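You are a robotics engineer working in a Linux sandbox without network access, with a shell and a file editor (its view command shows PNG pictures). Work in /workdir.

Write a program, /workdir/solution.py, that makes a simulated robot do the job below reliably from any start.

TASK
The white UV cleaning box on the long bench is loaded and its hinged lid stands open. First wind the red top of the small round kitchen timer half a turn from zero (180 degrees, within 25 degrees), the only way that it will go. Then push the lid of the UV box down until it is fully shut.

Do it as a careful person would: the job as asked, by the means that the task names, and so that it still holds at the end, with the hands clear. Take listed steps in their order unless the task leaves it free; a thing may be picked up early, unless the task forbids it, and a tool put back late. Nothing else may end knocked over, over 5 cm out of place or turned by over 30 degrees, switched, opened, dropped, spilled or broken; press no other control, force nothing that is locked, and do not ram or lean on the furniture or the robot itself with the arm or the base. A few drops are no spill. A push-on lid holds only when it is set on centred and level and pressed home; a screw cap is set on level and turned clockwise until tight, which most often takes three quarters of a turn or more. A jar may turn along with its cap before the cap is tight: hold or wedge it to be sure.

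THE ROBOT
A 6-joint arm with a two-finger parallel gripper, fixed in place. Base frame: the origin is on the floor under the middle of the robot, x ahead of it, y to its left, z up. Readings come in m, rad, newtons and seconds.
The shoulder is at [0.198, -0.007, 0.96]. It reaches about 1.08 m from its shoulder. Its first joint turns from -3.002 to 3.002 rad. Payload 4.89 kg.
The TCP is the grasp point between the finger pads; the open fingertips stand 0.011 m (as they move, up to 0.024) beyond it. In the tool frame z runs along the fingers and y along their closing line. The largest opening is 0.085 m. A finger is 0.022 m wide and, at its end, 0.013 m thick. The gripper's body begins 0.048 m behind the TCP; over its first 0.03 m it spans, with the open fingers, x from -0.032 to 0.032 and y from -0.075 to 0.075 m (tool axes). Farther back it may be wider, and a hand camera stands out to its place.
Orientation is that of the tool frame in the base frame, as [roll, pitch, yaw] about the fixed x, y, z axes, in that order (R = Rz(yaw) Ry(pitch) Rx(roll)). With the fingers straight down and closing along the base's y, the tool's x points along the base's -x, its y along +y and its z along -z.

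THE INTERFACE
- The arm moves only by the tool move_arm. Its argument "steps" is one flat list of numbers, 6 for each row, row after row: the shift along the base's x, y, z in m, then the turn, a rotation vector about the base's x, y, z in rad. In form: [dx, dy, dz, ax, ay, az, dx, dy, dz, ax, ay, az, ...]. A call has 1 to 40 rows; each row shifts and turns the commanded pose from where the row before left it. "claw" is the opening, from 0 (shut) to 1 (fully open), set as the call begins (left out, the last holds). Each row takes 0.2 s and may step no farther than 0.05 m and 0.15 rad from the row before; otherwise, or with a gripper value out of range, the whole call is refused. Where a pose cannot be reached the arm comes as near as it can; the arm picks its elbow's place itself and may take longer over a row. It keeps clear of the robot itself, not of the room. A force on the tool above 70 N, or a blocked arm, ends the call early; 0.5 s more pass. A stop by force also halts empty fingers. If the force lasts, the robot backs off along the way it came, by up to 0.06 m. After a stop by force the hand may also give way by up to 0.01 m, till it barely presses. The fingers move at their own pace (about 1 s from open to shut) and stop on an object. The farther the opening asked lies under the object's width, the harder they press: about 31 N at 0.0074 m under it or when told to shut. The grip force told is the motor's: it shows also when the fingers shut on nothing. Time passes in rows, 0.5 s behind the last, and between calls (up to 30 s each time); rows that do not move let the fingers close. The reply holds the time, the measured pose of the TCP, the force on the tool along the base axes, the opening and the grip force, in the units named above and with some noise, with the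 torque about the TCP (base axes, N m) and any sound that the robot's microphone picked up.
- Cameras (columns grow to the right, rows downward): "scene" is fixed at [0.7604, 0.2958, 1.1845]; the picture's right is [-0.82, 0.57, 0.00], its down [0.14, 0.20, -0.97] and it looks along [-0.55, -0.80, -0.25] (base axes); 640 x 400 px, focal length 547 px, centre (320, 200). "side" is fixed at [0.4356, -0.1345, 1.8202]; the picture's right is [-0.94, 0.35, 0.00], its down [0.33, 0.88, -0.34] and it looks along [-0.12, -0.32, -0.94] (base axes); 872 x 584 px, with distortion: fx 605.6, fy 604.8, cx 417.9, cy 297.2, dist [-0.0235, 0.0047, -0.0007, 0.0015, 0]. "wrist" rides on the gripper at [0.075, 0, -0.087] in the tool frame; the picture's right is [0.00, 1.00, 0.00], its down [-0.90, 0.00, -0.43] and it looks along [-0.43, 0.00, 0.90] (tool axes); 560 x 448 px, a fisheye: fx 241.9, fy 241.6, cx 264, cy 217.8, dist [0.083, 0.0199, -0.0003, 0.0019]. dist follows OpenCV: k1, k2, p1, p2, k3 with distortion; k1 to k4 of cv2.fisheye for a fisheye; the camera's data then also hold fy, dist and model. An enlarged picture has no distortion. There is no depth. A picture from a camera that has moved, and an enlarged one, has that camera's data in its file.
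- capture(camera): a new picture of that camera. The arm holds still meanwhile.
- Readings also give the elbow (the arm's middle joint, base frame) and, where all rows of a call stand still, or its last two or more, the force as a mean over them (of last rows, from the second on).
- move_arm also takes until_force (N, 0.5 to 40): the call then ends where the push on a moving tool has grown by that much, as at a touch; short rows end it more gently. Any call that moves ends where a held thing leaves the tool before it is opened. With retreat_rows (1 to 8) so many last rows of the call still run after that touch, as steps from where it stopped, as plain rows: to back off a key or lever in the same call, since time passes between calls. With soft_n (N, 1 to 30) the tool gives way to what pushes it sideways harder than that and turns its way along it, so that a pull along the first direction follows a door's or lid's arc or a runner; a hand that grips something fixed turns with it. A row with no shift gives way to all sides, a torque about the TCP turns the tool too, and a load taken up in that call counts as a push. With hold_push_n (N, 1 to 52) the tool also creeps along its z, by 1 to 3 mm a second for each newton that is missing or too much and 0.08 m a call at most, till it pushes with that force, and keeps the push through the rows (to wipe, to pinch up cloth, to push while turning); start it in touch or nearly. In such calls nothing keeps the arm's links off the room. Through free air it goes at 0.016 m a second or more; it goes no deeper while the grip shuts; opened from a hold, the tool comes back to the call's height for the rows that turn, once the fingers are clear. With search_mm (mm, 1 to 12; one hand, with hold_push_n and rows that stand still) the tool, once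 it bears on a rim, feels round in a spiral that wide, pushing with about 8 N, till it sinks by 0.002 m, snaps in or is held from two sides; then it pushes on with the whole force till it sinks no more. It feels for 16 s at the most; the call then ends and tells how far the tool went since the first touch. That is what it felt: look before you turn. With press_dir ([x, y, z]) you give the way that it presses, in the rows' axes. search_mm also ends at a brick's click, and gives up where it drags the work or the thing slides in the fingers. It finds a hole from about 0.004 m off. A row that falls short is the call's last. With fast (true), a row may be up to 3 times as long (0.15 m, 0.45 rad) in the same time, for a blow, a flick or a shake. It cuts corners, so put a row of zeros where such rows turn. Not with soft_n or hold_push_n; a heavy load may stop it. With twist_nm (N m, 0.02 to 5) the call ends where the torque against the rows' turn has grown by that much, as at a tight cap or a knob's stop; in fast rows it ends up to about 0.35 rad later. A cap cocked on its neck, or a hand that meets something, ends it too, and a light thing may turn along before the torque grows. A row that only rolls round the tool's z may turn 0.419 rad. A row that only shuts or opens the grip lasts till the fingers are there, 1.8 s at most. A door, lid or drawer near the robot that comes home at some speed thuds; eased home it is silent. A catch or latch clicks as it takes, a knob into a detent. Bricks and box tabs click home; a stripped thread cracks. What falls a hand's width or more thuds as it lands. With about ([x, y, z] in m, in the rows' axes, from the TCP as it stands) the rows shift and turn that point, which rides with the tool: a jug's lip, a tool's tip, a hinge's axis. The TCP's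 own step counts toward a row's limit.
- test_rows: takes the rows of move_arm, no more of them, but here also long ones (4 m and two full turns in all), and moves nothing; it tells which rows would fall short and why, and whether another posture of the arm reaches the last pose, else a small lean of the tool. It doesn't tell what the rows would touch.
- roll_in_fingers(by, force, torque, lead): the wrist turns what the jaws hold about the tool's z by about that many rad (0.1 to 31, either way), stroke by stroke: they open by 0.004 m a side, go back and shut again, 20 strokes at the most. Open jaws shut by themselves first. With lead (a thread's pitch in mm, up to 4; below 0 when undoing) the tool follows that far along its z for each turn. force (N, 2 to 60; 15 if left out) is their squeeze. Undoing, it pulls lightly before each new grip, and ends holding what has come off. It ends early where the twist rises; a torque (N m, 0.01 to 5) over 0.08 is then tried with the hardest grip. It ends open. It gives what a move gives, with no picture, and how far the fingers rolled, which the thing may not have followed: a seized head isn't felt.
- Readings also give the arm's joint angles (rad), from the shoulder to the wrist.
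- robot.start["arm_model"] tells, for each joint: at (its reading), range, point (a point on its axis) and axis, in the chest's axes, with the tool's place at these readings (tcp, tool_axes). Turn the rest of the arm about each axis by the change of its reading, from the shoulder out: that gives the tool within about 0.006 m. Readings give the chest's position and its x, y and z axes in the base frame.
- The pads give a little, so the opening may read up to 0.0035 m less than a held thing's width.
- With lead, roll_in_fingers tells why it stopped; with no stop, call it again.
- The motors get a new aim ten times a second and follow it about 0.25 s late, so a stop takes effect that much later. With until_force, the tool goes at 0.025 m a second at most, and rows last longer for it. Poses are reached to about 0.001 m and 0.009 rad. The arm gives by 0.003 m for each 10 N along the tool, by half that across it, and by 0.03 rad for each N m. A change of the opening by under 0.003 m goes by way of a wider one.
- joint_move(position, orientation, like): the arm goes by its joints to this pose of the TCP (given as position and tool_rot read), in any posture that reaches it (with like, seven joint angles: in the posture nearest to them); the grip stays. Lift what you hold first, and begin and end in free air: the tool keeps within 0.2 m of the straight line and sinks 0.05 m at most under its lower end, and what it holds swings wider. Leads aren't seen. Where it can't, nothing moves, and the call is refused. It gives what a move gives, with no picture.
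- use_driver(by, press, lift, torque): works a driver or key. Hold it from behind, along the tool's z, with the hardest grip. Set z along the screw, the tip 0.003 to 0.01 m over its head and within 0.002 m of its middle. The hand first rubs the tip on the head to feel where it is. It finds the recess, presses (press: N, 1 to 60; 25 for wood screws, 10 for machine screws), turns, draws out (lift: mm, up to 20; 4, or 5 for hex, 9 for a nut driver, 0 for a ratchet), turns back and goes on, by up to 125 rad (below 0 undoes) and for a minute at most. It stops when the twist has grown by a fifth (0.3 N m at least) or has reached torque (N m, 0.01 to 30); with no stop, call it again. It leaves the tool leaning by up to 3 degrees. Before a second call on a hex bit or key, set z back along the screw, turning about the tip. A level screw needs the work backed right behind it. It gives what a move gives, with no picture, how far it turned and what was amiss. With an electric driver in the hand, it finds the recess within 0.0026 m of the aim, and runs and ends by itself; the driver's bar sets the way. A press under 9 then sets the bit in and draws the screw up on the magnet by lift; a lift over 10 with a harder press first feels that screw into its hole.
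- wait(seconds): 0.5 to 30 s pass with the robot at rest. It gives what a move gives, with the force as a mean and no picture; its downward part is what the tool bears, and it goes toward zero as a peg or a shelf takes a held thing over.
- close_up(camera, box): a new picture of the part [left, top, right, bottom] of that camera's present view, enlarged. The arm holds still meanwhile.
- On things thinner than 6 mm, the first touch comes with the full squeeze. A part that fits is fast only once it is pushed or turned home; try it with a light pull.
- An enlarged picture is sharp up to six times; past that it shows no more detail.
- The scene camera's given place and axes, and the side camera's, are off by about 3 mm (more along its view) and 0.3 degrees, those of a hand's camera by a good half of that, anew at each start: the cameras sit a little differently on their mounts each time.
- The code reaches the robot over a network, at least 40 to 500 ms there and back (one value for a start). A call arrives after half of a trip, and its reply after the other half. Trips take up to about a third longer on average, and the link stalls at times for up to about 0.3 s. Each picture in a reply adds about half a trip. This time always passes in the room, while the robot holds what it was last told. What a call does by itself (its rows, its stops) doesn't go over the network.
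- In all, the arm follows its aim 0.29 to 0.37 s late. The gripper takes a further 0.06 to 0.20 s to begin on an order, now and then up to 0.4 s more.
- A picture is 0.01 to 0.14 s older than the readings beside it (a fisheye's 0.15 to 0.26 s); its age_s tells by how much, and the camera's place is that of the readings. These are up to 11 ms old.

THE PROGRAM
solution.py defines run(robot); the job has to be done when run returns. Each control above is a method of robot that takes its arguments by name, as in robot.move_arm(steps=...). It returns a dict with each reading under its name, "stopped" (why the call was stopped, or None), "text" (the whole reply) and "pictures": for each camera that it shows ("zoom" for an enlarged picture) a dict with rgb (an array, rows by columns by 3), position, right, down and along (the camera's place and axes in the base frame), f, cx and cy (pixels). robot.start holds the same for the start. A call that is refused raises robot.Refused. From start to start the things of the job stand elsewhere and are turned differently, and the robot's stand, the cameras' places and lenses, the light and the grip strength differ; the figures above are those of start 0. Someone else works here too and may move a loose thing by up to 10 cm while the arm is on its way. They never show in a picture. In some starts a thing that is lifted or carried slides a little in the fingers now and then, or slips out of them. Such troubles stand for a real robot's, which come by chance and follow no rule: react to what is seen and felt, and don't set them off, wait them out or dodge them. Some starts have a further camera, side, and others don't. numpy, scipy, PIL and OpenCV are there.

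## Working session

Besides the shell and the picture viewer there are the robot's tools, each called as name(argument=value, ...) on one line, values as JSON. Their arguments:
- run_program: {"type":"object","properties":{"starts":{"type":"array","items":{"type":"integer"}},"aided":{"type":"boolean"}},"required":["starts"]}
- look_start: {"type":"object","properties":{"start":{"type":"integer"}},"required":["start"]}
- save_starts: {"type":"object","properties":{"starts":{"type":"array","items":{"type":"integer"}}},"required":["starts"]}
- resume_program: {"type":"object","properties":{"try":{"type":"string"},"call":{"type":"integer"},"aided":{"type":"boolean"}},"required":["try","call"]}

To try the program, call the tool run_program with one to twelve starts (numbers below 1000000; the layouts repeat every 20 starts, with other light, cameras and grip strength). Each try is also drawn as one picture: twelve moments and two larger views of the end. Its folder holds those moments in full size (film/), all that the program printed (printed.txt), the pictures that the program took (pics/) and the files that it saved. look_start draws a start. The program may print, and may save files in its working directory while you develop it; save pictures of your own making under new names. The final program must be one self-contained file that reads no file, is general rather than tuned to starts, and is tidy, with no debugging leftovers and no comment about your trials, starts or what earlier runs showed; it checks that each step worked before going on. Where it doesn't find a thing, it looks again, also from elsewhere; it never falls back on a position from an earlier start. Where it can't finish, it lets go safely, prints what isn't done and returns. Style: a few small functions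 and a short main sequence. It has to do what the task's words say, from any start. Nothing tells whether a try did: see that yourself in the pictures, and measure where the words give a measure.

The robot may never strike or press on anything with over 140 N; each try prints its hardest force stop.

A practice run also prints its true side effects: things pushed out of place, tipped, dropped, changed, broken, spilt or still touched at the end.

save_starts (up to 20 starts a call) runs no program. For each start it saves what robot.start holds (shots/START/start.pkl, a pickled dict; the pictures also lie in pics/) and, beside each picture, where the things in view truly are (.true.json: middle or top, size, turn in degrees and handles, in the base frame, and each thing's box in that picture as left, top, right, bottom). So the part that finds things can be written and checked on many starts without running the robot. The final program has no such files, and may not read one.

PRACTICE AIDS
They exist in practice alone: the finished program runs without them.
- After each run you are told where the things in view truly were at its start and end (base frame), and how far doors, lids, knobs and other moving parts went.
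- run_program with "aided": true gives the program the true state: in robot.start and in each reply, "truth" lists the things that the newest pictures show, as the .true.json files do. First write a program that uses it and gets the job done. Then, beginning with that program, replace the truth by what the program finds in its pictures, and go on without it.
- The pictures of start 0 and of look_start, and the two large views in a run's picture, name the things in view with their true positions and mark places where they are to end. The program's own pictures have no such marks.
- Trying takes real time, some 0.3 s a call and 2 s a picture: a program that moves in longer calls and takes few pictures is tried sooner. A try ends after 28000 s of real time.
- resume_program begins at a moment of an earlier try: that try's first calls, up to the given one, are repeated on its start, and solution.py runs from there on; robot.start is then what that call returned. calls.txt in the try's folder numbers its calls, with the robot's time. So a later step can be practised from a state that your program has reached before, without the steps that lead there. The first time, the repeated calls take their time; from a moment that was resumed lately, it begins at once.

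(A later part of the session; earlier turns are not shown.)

run_program(starts=[7100,7101,7102,7103,7105,7106,7107,7109,7110,7111])

```text
start 7100: the program ran to its end; ended at 98 s after 59 calls; force stops 0; side effects: none; picture: runs/026_start7100/film.png
truly, at the start (base frame, m): dial middle [0.472, -0.287, 0.803], turned to 0.0 degrees (shut 0.0, open 355.0); UV box lid middle [0.365, -0.73, 0.937], turned to 70.0 degrees (shut 0.0, open 100.0); cotton bud middle [0.306, -0.736, 1.275], turned 179.0 degrees; cotton bud box middle [0.305, -0.76, 1.283], turned 180.0 degrees; UV box start button middle [0.305, -0.596, 0.804], slid to -0.0 (shut 0.0, open 0.003); small funnel middle [0.365, -0.675, 0.8], turned 180.0 degrees; blue wiping cloth middle [0.322, -0.478, 0.758]; spray bottle middle [0.46, -0.76, 1.405], turned 180.0 degrees; UV box middle [0.365, -0.675, 0.807], turned -180.0 degrees; UV box plug middle [0.49, -0.856, 1.045], turned -180.0 degrees
truly, at the end (base frame, m): dial middle [0.473, -0.286, 0.803], turned to 178.8 degrees (shut 0.0, open 355.0); UV box lid middle [0.365, -0.674, 0.867], turned to -0.0 degrees (shut 0.0, open 100.0); UV box start button middle [0.305, -0.596, 0.804], slid to -0.0 (shut 0.0, open 0.003); cotton bud middle [0.306, -0.736, 1.275], turned 179.0 degrees; small funnel middle [0.365, -0.675, 0.8], turned -180.0 degrees; blue wiping cloth middle [0.322, -0.478, 0.758]; UV box middle [0.365, -0.675, 0.807], turned -180.0 degrees; cotton bud box middle [0.305, -0.76, 1.283], turned 180.0 degrees; pink mixing spatula middle [0.465, -0.478, 0.757], turned -96.0 degrees; UV box plug middle [0.49, -0.856, 1.045], turned -180.0 degrees; white stir bar middle [0.56, -0.455, 0.767], turned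 -150.0 degrees; trinket dish middle [0.56, -0.455, 0.767], turned 180.0 degrees; kitchen timer middle [0.473, -0.286, 0.772], turned 28.0 degrees; stir knob middle [0.615, -0.586, 0.788], turned to 0.0 degrees (shut 0.0, open 180.0); spray bottle middle [0.46, -0.76, 1.405], turned 180.0 degrees; warming stirrer plug middle [0.58, -0.856, 1.045], turned -180.0 degrees
truly, parts that move: dial turns from 0 (shut) to 355 (open) degrees: 0 at the start, 0 to 185.1 on the way, 178.8 at the end; UV box lid turns from 0 (shut) to 100 (open) degrees: 70 at the start, -0 to 70 on the way, -0 at the end; UV box start button slides from 0 (shut) to 3 (open) mm: -0 at the start, -0 to -0 on the way, -0 at the end; stir knob turns from 0 (shut) to 180 (open) degrees: 0 at the start, 0 to 0 on the way, 0 at the end; kitchen scale tare button slides from 0 (shut) to 2 (open) mm: -0 at the start, -0 to -0 on the way, -0 at the end; heat knob turns from 0 (shut) to 180 (open) degrees: 0 at the start, 0 to 0 on the way, 0 at the end
Timer wound to 185 degrees by its scale
Lid pushed shut

start 7101: the program ran to its end; ended at 101 s after 58 calls; force stops 0; side effects: none; picture: runs/026_start7101/film.png
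truly, at the start (base frame, m): dial middle [0.592, -0.275, 0.803], turned to 0.0 degrees (shut 0.0, open 355.0); UV box lid middle [0.365, -0.73, 0.937], turned to 70.0 degrees (shut 0.0, open 100.0)
truly, at the end (base frame, m): dial middle [0.593, -0.273, 0.803], turned to 182.0 degrees (shut 0.0, open 355.0); UV box lid middle [0.365, -0.674, 0.867], turned to -0.0 degrees (shut 0.0, open 100.0); UV box start button middle [0.305, -0.597, 0.804], slid to -0.0 (shut 0.0, open 0.003); small funnel middle [0.365, -0.675, 0.8], turned 180.0 degrees; cotton bud middle [0.306, -0.736, 1.275], turned 179.0 degrees; blue wiping cloth middle [0.322, -0.478, 0.758]; cotton bud middle [0.305, -0.743, 1.275], turned 180.0 degrees; UV box middle [0.365, -0.675, 0.807], turned 180.0 degrees; pink mixing spatula middle [0.465, -0.478, 0.757], turned -96.0 degrees; cotton bud box middle [0.305, -0.76, 1.283], turned 180.0 degrees; cotton bud box lid middle [0.305, -0.76, 1.298], turned 180.0 degrees; white stir bar middle [0.56, -0.455, 0.767], turned -150.0 degrees; trinket dish middle [0.56, -0.455, 0.767], turned 180.0 degrees; UV box plug middle [0.49, -0.856, 1.045], turned 180.0 degrees; stir knob middle [0.615, -0.586, 0.788], turned to 0.0 degrees (shut 0.0, open 180.0); spray bottle middle [0.46, -0.76, 1.405], turned 180.0 degrees
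truly, parts that move: dial turns from 0 (shut) to 355 (open) degrees: 0 at the start, 0 to 188.4 on the way, 182 at the end; UV box lid turns from 0 (shut) to 100 (open) degrees: 70 at the start, -0 to 70 on the way, -0 at the end; kitchen scale tare button slides from 0 (shut) to 2 (open) mm: -0 at the start, -0 to -0 on the way, -0 at the end; stir knob turns from 0 (shut) to 180 (open) degrees: 0 at the start, 0 to 0 on the way, 0 at the end; heat knob turns from 0 (shut) to 180 (open) degrees: 0 at the start, 0 to 0 on the way, 0 at the end; UV box start button slides from 0 (shut) to 3 (open) mm: -0 at the start, -0 to -0 on the way, -0 at the end
Timer wound to 187 degrees by its scale
Lid pushed shut

start 7102: the program ran to its end; ended at 129 s after 58 calls; force stops 0; side effects: none; picture: runs/026_start7102/film.png
truly, at the start (base frame, m): dial middle [0.47, -0.205, 0.803], turned to 0.0 degrees (shut 0.0, open 355.0); UV box lid middle [0.365, -0.73, 0.937], turned to 70.0 degrees (shut 0.0, open 100.0); kitchen timer middle [0.47, -0.205, 0.772], turned -126.0 degrees
truly, at the end (base frame, m): dial middle [0.468, -0.209, 0.803], turned to 169.9 degrees (shut 0.0, open 355.0); UV box lid middle [0.365, -0.674, 0.867], turned to -0.0 degrees (shut 0.0, open 100.0); UV box start button middle [0.305, -0.597, 0.804], slid to -0.0 (shut 0.0, open 0.003); small funnel middle [0.365, -0.675, 0.8], turned 180.0 degrees; cotton bud middle [0.306, -0.736, 1.275], turned 179.0 degrees; blue wiping cloth middle [0.322, -0.478, 0.758]; cotton bud middle [0.305, -0.743, 1.275], turned 180.0 degrees; UV box middle [0.365, -0.675, 0.807], turned 180.0 degrees; pink mixing spatula middle [0.465, -0.478, 0.757], turned -96.0 degrees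; cotton bud box middle [0.305, -0.76, 1.283], turned 180.0 degrees; cotton bud box lid middle [0.305, -0.76, 1.298], turned 180.0 degrees; white stir bar middle [0.56, -0.455, 0.767], turned -150.0 degrees; UV box plug middle [0.49, -0.856, 1.045], turned 180.0 degrees; trinket dish middle [0.56, -0.455, 0.767], turned 180.0 degrees; stir knob middle [0.615, -0.586, 0.788], turned to 0.0 degrees (shut 0.0, open 180.0); spray bottle middle [0.46, -0.76, 1.405], turned 180.0 degrees
truly, parts that move: dial turns from 0 (shut) to 355 (open) degrees: 0 at the start, 0 to 178 on the way, 169.9 at the end; UV box lid turns from 0 (shut) to 100 (open) degrees: 70 at the start, -0 to 70 on the way, -0 at the end; kitchen scale tare button slides from 0 (shut) to 2 (open) mm: -0 at the start, -0 to -0 on the way, -0 at the end; stir knob turns from 0 (shut) to 180 (open) degrees: 0 at the start, 0 to 0 on the way, 0 at the end; UV box start button slides from 0 (shut) to 3 (open) mm: -0 at the start, -0 to -0 on the way, -0 at the end; heat knob turns from 0 (shut) to 180 (open) degrees: 0 at the start, 0 to 0 on the way, 0 at the end
Timer wound to 177 degrees by its scale
Lid pushed shut

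start 7103: the program ran to its end; ended at 107 s after 60 calls; force stops 0; side effects: none; picture: runs/026_start7103/film.png
truly, at the start (base frame, m): dial middle [0.74, -0.29, 0.803], turned to 0.0 degrees (shut 0.0, open 355.0); UV box lid middle [0.415, -0.68, 0.937], turned to 70.0 degrees (shut 0.0, open 100.0); cotton bud middle [0.356, -0.686, 1.275], turned 179.0 degrees; cotton bud middle [0.355, -0.693, 1.275], turned 180.0 degrees; cotton bud box middle [0.355, -0.71, 1.283], turned 180.0 degrees; cotton bud box lid middle [0.355, -0.71, 1.298], turned 180.0 degrees; ceiling light switch middle [0.063, -0.804, 1.243], turned to 7.0 degrees (shut -7.0, open 7.0); shelf lamp switch middle [0.036, -0.804, 1.243], turned to 7.0 degrees (shut -7.0, open 7.0)
truly, at the end (base frame, m): dial middle [0.741, -0.291, 0.803], turned to 180.0 degrees (shut 0.0, open 355.0); UV box lid middle [0.415, -0.624, 0.867], turned to -0.0 degrees (shut 0.0, open 100.0); UV box start button middle [0.355, -0.547, 0.804], slid to -0.0 (shut 0.0, open 0.003); small funnel middle [0.415, -0.625, 0.8], turned 180.0 degrees; blue wiping cloth middle [0.372, -0.428, 0.758]; cotton bud middle [0.356, -0.686, 1.275], turned 179.0 degrees; cotton bud middle [0.355, -0.693, 1.275], turned 180.0 degrees; UV box middle [0.415, -0.625, 0.807], turned 180.0 degrees; pink mixing spatula middle [0.515, -0.428, 0.757], turned -96.0 degrees; cotton bud box middle [0.355, -0.71, 1.283], turned 180.0 degrees; cotton bud box lid middle [0.355, -0.71, 1.298], turned 180.0 degrees; white stir bar middle [0.61, -0.405, 0.767], turned -150.0 degrees; trinket dish middle [0.61, -0.405, 0.767], turned 180.0 degrees; UV box plug middle [0.54, -0.806, 1.045], turned 180.0 degrees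; stir knob middle [0.665, -0.536, 0.788], turned to 0.0 degrees (shut 0.0, open 180.0); spray bottle middle [0.51, -0.71, 1.405], turned 180.0 degrees
truly, parts that move: dial turns from 0 (shut) to 355 (open) degrees: 0 at the start, 0 to 186.7 on the way, 180 at the end; UV box lid turns from 0 (shut) to 100 (open) degrees: 70 at the start, -0 to 70 on the way, -0 at the end; ceiling light switch turns from -7 (shut) to 7 (open) degrees: 7 at the start, 7 to 7 on the way, 7 at the end; shelf lamp switch turns from -7 (shut) to 7 (open) degrees: 7 at the start, 7 to 7 on the way, 7 at the end; kitchen scale tare button slides from 0 (shut) to 2 (open) mm: -0 at the start, -0 to -0 on the way, -0 at the end; heat knob turns from 0 (shut) to 180 (open) degrees: 0 at the start, 0 to 0 on the way, 0 at the end; stir knob turns from 0 (shut) to 180 (open) degrees: 0 at the start, 0 to 0 on the way, 0 at the end; UV box start button slides from 0 (shut) to 3 (open) mm: -0 at the start, -0 to -0 on the way, -0 at the end
Timer wound to 186 degrees by its scale
Lid pushed shut

start 7105: the program ran to its end; ended at 109 s after 58 calls; force stops 0; side effects: none; picture: runs/026_start7105/film.png
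truly, at the start (base frame, m): dial middle [0.816, -0.34, 0.803], turned to 0.0 degrees (shut 0.0, open 355.0); UV box lid middle [0.365, -0.73, 0.937], turned to 70.0 degrees (shut 0.0, open 100.0); white stir bar middle [0.56, -0.455, 0.767], turned -150.0 degrees; trinket dish middle [0.56, -0.455, 0.767], turned 180.0 degrees; lab beaker middle [0.685, -0.465, 0.802], turned 180.0 degrees; pink mixing spatula middle [0.465, -0.478, 0.757], turned -96.0 degrees
truly, at the end (base frame, m): dial middle [0.814, -0.342, 0.803], turned to 174.8 degrees (shut 0.0, open 355.0); UV box lid middle [0.365, -0.674, 0.867], turned to -0.0 degrees (shut 0.0, open 100.0); UV box start button middle [0.305, -0.597, 0.804], slid to -0.0 (shut 0.0, open 0.003); small funnel middle [0.365, -0.675, 0.8], turned 180.0 degrees; cotton bud middle [0.306, -0.736, 1.275], turned 179.0 degrees; blue wiping cloth middle [0.322, -0.478, 0.758]; cotton bud middle [0.305, -0.743, 1.275], turned 180.0 degrees; UV box middle [0.365, -0.675, 0.807], turned 180.0 degrees; pink mixing spatula middle [0.465, -0.478, 0.757], turned -96.0 degrees; cotton bud box middle [0.305, -0.76, 1.283], turned 180.0 degrees; cotton bud box lid middle [0.305, -0.76, 1.298], turned 180.0 degrees; white stir bar middle [0.56, -0.455, 0.767], turned -150.0 degrees; trinket dish middle [0.56, -0.455, 0.767], turned 180.0 degrees; UV box plug middle [0.49, -0.856, 1.045], turned 180.0 degrees; stir knob middle [0.615, -0.586, 0.788], turned to 0.0 degrees (shut 0.0, open 180.0); spray bottle middle [0.46, -0.76, 1.405], turned 180.0 degrees
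truly, parts that move: dial turns from 0 (shut) to 355 (open) degrees: 0 at the start, 0 to 181.8 on the way, 174.8 at the end; UV box lid turns from 0 (shut) to 100 (open) degrees: 70 at the start, -0 to 70 on the way, -0 at the end; kitchen scale tare button slides from 0 (shut) to 2 (open) mm: -0 at the start, -0 to -0 on the way, -0 at the end; heat knob turns from 0 (shut) to 180 (open) degrees: 0 at the start, 0 to 0 on the way, 0 at the end; stir knob turns from 0 (shut) to 180 (open) degrees: 0 at the start, 0 to 0 on the way, 0 at the end; UV box start button slides from 0 (shut) to 3 (open) mm: -0 at the start, -0 to -0 on the way, -0 at the end
Timer wound to 180 degrees by its scale
Lid pushed shut

start 7106: the program ran to its end; ended at 105 s after 58 calls; force stops 0; side effects: none; picture: runs/026_start7106/film.png
truly, at the start (base frame, m): dial middle [0.81, -0.374, 0.803], turned to 0.0 degrees (shut 0.0, open 355.0); UV box lid middle [0.365, -0.78, 0.937], turned to 70.0 degrees (shut 0.0, open 100.0)
truly, at the end (base frame, m): dial middle [0.809, -0.374, 0.803], turned to 178.3 degrees (shut 0.0, open 355.0); UV box lid middle [0.365, -0.724, 0.867], turned to -0.0 degrees (shut 0.0, open 100.0); UV box start button middle [0.305, -0.647, 0.804], slid to -0.0 (shut 0.0, open 0.003); cotton bud middle [0.306, -0.786, 1.275], turned 179.0 degrees; small funnel middle [0.365, -0.725, 0.8], turned 180.0 degrees; cotton bud middle [0.305, -0.793, 1.275], turned 180.0 degrees; blue wiping cloth middle [0.322, -0.528, 0.758]; UV box middle [0.365, -0.725, 0.807], turned 180.0 degrees; cotton bud box middle [0.305, -0.81, 1.283], turned 180.0 degrees; pink mixing spatula middle [0.465, -0.528, 0.757], turned -96.0 degrees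; cotton bud box lid middle [0.305, -0.81, 1.298], turned 180.0 degrees; UV box plug middle [0.49, -0.906, 1.045], turned 180.0 degrees; white stir bar middle [0.56, -0.505, 0.767], turned -150.0 degrees; trinket dish middle [0.56, -0.505, 0.767], turned 180.0 degrees; stir knob middle [0.615, -0.636, 0.788], turned to 0.0 degrees (shut 0.0, open 180.0); spray bottle middle [0.46, -0.81, 1.405], turned 180.0 degrees
truly, parts that move: dial turns from 0 (shut) to 355 (open) degrees: 0 at the start, 0 to 184.9 on the way, 178.3 at the end; UV box lid turns from 0 (shut) to 100 (open) degrees: 70 at the start, -0 to 70 on the way, -0 at the end; kitchen scale tare button slides from 0 (shut) to 2 (open) mm: -0 at the start, -0 to -0 on the way, -0 at the end; heat knob turns from 0 (shut) to 180 (open) degrees: 0 at the start, 0 to 0 on the way, 0 at the end; stir knob turns from 0 (shut) to 180 (open) degrees: 0 at the start, 0 to 0 on the way, 0 at the end; UV box start button slides from 0 (shut) to 3 (open) mm: -0 at the start, -0 to -0 on the way, -0 at the end
Timer wound to 184 degrees by its scale
Lid pushed shut

start 7107: the program ran to its end; ended at 113 s after 61 calls; force stops 0; side effects: none; picture: runs/026_start7107/film.png
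truly, at the start (base frame, m): dial middle [0.351, -0.321, 0.803], turned to 0.0 degrees (shut 0.0, open 355.0); UV box lid middle [0.365, -0.73, 0.937], turned to 70.0 degrees (shut 0.0, open 100.0); shelf lamp switch middle [-0.014, -0.854, 1.243], turned to 7.0 degrees (shut -7.0, open 7.0); ceiling light switch middle [0.013, -0.854, 1.243], turned to 7.0 degrees (shut -7.0, open 7.0)
truly, at the end (base frame, m): dial middle [0.352, -0.323, 0.803], turned to 179.3 degrees (shut 0.0, open 355.0); UV box lid middle [0.365, -0.674, 0.867], turned to -0.0 degrees (shut 0.0, open 100.0); UV box start button middle [0.305, -0.597, 0.804], slid to -0.0 (shut 0.0, open 0.003); small funnel middle [0.365, -0.675, 0.8], turned 180.0 degrees; cotton bud middle [0.306, -0.736, 1.275], turned 179.0 degrees; blue wiping cloth middle [0.322, -0.478, 0.758]; UV box middle [0.365, -0.675, 0.807], turned 180.0 degrees; pink mixing spatula middle [0.465, -0.478, 0.757], turned -96.0 degrees; cotton bud box middle [0.305, -0.76, 1.283], turned 180.0 degrees; cotton bud box lid middle [0.305, -0.76, 1.298], turned 180.0 degrees; kitchen timer middle [0.352, -0.323, 0.772], turned -89.0 degrees; white stir bar middle [0.56, -0.455, 0.767], turned -150.0 degrees; UV box plug middle [0.49, -0.856, 1.045], turned 180.0 degrees; trinket dish middle [0.56, -0.455, 0.767], turned 180.0 degrees; stir knob middle [0.615, -0.586, 0.788], turned to 0.0 degrees (shut 0.0, open 180.0); spray bottle middle [0.46, -0.76, 1.405], turned 180.0 degrees
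truly, parts that move: dial turns from 0 (shut) to 355 (open) degrees: 0 at the start, 0 to 185.8 on the way, 179.3 at the end; UV box lid turns from 0 (shut) to 100 (open) degrees: 70 at the start, -0 to 70 on the way, -0 at the end; shelf lamp switch turns from -7 (shut) to 7 (open) degrees: 7 at the start, 7 to 7 on the way, 7 at the end; ceiling light switch turns from -7 (shut) to 7 (open) degrees: 7 at the start, 7 to 7 on the way, 7 at the end; UV box start button slides from 0 (shut) to 3 (open) mm: -0 at the start, -0 to -0 on the way, -0 at the end; stir knob turns from 0 (shut) to 180 (open) degrees: 0 at the start, 0 to 0 on the way, 0 at the end; heat knob turns from 0 (shut) to 180 (open) degrees: 0 at the start, 0 to 0 on the way, 0 at the end
Timer wound to 185 degrees by its scale
Lid pushed shut

start 7109: the program ran to its end; ended at 111 s after 58 calls; force stops 0; side effects: none; picture: runs/026_start7109/film.png
truly, at the start (base frame, m): dial middle [0.367, 0.033, 0.803], turned to 0.0 degrees (shut 0.0, open 355.0); UV box lid middle [0.774, -0.329, 0.937], turned to 70.0 degrees (shut 0.0, open 100.0); cotton bud middle [0.737, -0.375, 1.275], turned -136.0 degrees; cotton bud box middle [0.753, -0.392, 1.283], turned -135.0 degrees; cotton bud box lid middle [0.753, -0.392, 1.298], turned -135.0 degrees; UV box start button middle [0.638, -0.277, 0.804], slid to -0.0 (shut 0.0, open 0.003); ceiling light switch middle [0.613, -0.665, 1.243], turned to 7.0 degrees (shut -7.0, open 7.0); shelf lamp switch middle [0.594, -0.684, 1.243], turned to 7.0 degrees (shut -7.0, open 7.0); blue wiping cloth middle [0.566, -0.181, 0.758]; small funnel middle [0.735, -0.29, 0.8], turned -135.0 degrees; UV box middle [0.735, -0.29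, 0.807], turned -135.0 degrees; spray bottle middle [0.863, -0.283, 1.405], turned -135.0 degrees
truly, at the end (base frame, m): dial middle [0.366, 0.034, 0.803], turned to 180.1 degrees (shut 0.0, open 355.0); UV box lid middle [0.735, -0.289, 0.867], turned to -0.0 degrees (shut 0.0, open 100.0); UV box start button middle [0.638, -0.277, 0.804], slid to -0.0 (shut 0.0, open 0.003); small funnel middle [0.735, -0.29, 0.8], turned -135.0 degrees; cotton bud middle [0.737, -0.375, 1.275], turned -136.0 degrees; blue wiping cloth middle [0.566, -0.181, 0.758]; UV box middle [0.735, -0.29, 0.807], turned -135.0 degrees; pink mixing spatula middle [0.667, -0.08, 0.757], turned -51.0 degrees; cotton bud box middle [0.753, -0.392, 1.283], turned -135.0 degrees; cotton bud box lid middle [0.753, -0.392, 1.298], turned -135.0 degrees; white stir bar middle [0.718, 0.004, 0.767], turned -105.0 degrees; trinket dish middle [0.718, 0.004, 0.767], turned -135.0 degrees; UV box plug middle [0.952, -0.329, 1.045], turned -135.0 degrees; stir knob middle [0.849, -0.05, 0.788], turned to 0.0 degrees (shut 0.0, open 180.0); spray bottle middle [0.863, -0.283, 1.405], turned -135.0 degrees; warming stirrer plug middle [1.016, -0.266, 1.045], turned -135.0 degrees
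truly, parts that move: dial turns from 0 (shut) to 355 (open) degrees: 0 at the start, 0 to 187 on the way, 180.1 at the end; UV box lid turns from 0 (shut) to 100 (open) degrees: 70 at the start, -0 to 70 on the way, -0 at the end; UV box start button slides from 0 (shut) to 3 (open) mm: -0 at the start, -0 to -0 on the way, -0 at the end; ceiling light switch turns from -7 (shut) to 7 (open) degrees: 7 at the start, 7 to 7 on the way, 7 at the end; shelf lamp switch turns from -7 (shut) to 7 (open) degrees: 7 at the start, 7 to 7 on the way, 7 at the end; stir knob turns from 0 (shut) to 180 (open) degrees: 0 at the start, 0 to 0 on the way, 0 at the end; heat knob turns from 0 (shut) to 180 (open) degrees: 0 at the start, 0 to 0 on the way, 0 at the end
Timer wound to 185 degrees by its scale
Lid pushed shut

start 7110: the program ran to its end; ended at 125 s after 58 calls; force stops 0; side effects: none; picture: runs/026_start7110/film.png
truly, at the start (base frame, m): dial middle [0.388, -0.202, 0.803], turned to 0.0 degrees (shut 0.0, open 355.0); UV box lid middle [0.415, -0.68, 0.937], turned to 70.0 degrees (shut 0.0, open 100.0); cotton bud middle [0.356, -0.686, 1.275], turned 179.0 degrees; cotton bud middle [0.355, -0.693, 1.275], turned 180.0 degrees; cotton bud box middle [0.355, -0.71, 1.283], turned 180.0 degrees; cotton bud box lid middle [0.355, -0.71, 1.298], turned 180.0 degrees; UV box start button middle [0.355, -0.546, 0.804], slid to -0.0 (shut 0.0, open 0.003); blue wiping cloth middle [0.372, -0.428, 0.758]; small funnel middle [0.415, -0.625, 0.8], turned 180.0 degrees; pink mixing spatula middle [0.515, -0.428, 0.757], turned -96.0 degrees; spray bottle middle [0.51, -0.71, 1.405], turned 180.0 degrees; UV box middle [0.415,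 -0.625, 0.807], turned -180.0 degrees; white stir bar middle [0.61, -0.405, 0.767], turned -150.0 degrees; trinket dish middle [0.61, -0.405, 0.767], turned 180.0 degrees; UV box plug middle [0.54, -0.806, 1.045], turned -180.0 degrees; kitchen timer middle [0.388, -0.202, 0.772], turned -103.0 degrees
truly, at the end (base frame, m): dial middle [0.386, -0.205, 0.803], turned to 172.0 degrees (shut 0.0, open 355.0); UV box lid middle [0.415, -0.624, 0.867], turned to -0.0 degrees (shut 0.0, open 100.0); UV box start button middle [0.355, -0.546, 0.804], slid to -0.0 (shut 0.0, open 0.003); small funnel middle [0.415, -0.625, 0.8], turned -180.0 degrees; cotton bud middle [0.356, -0.686, 1.275], turned 179.0 degrees; cotton bud middle [0.355, -0.693, 1.275], turned 180.0 degrees; blue wiping cloth middle [0.372, -0.428, 0.758]; UV box middle [0.415, -0.625, 0.807], turned -180.0 degrees; pink mixing spatula middle [0.515, -0.428, 0.757], turned -96.0 degrees; cotton bud box middle [0.355, -0.71, 1.283], turned 180.0 degrees; cotton bud box lid middle [0.355, -0.71, 1.298], turned 180.0 degrees; UV box plug middle [0.54, -0.806, 1.045], turned -180.0 degrees; white stir bar middle [0.61, -0.405, 0.767], turned -150.0 degrees; trinket dish middle [0.61, -0.405, 0.767], turned 180.0 degrees; stir knob middle [0.665, -0.536, 0.788], turned to 0.0 degrees (shut 0.0, open 180.0); kitchen timer middle [0.386, -0.205, 0.772], turned -110.0 degrees
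truly, parts that move: dial turns from 0 (shut) to 355 (open) degrees: 0 at the start, 0 to 179.8 on the way, 172 at the end; UV box lid turns from 0 (shut) to 100 (open) degrees: 70 at the start, -0 to 70 on the way, -0 at the end; UV box start button slides from 0 (shut) to 3 (open) mm: -0 at the start, -0 to -0 on the way, -0 at the end; stir knob turns from 0 (shut) to 180 (open) degrees: 0 at the start, 0 to 0 on the way, 0 at the end; heat knob turns from 0 (shut) to 180 (open) degrees: 0 at the start, 0 to 0 on the way, 0 at the end
Timer wound to 180 degrees by its scale
Lid pushed shut

start 7111: the program ran to its end; ended at 109 s after 58 calls; force stops 0; side effects: none; picture: runs/026_start7111/film.png
truly, at the start (base frame, m): dial middle [0.616, 0.162, 0.803], turned to 0.0 degrees (shut 0.0, open 355.0); UV box lid middle [0.774, -0.329, 0.937], turned to 70.0 degrees (shut 0.0, open 100.0)
truly, at the end (base frame, m): dial middle [0.619, 0.16, 0.803], turned to 174.0 degrees (shut 0.0, open 355.0); UV box lid middle [0.735, -0.289, 0.867], turned to -0.0 degrees (shut 0.0, open 100.0); UV box start button middle [0.638, -0.277, 0.804], slid to -0.0 (shut 0.0, open 0.003); small funnel middle [0.735, -0.29, 0.8], turned -135.0 degrees; cotton bud middle [0.737, -0.375, 1.275], turned -136.0 degrees; blue wiping cloth middle [0.566, -0.181, 0.758]; cotton bud middle [0.741, -0.38, 1.275], turned -135.0 degrees; UV box middle [0.735, -0.29, 0.807], turned -135.0 degrees; pink mixing spatula middle [0.667, -0.08, 0.757], turned -51.0 degrees; cotton bud box middle [0.753, -0.392, 1.283], turned -135.0 degrees; cotton bud box lid middle [0.753, -0.392, 1.298], turned -135.0 degrees; UV box plug middle [0.952, -0.329, 1.045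], turned -135.0 degrees; white stir bar middle [0.718, 0.004, 0.767], turned -105.0 degrees; trinket dish middle [0.718, 0.004, 0.767], turned -135.0 degrees; stir knob middle [0.849, -0.05, 0.788], turned to 0.0 degrees (shut 0.0, open 180.0); spray bottle middle [0.863, -0.283, 1.405], turned -135.0 degrees
truly, parts that move: dial turns from 0 (shut) to 355 (open) degrees: 0 at the start, 0 to 181 on the way, 174 at the end; UV box lid turns from 0 (shut) to 100 (open) degrees: 70 at the start, -0 to 70 on the way, -0 at the end; kitchen scale tare button slides from 0 (shut) to 2 (open) mm: -0 at the start, -0 to -0 on the way, -0 at the end; stir knob turns from 0 (shut) to 180 (open) degrees: 0 at the start, 0 to 0 on the way, 0 at the end; heat knob turns from 0 (shut) to 180 (open) degrees: 0 at the start, 0 to 0 on the way, 0 at the end; UV box start button slides from 0 (shut) to 3 (open) mm: -0 at the start, -0 to -0 on the way, -0 at the end
Timer wound to 181 degrees by its scale
Lid pushed shut
```

View /workdir/runs/026_start7102/film.png

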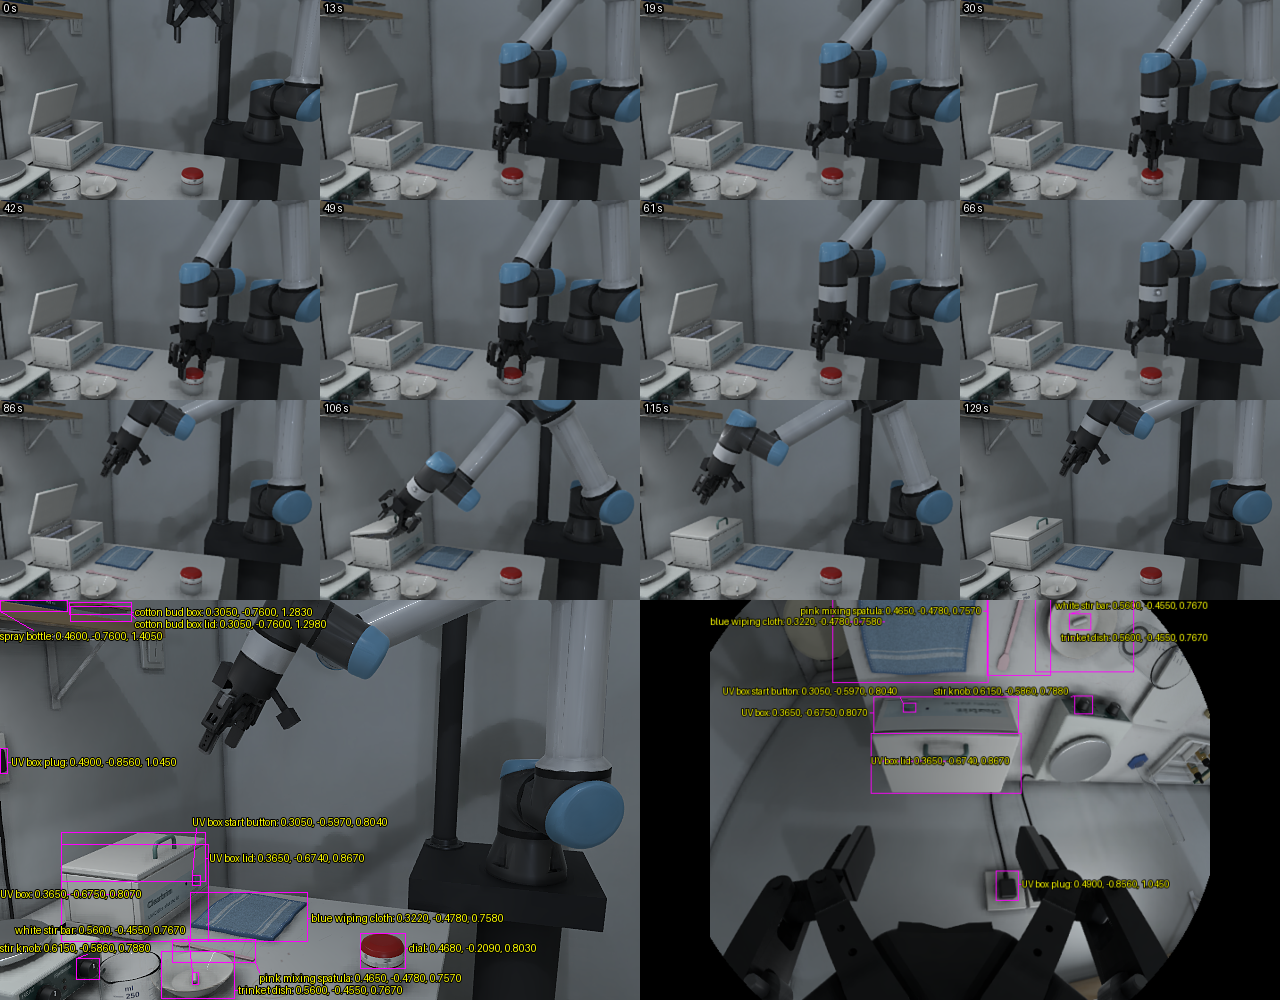

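```bash
cd /workdir && cmp solution.py main.py && cmp solution.py runs/026_start7111/solution.py && cmp solution.py runs/025_start5012/solution.py && echo same
```

```text
same
```

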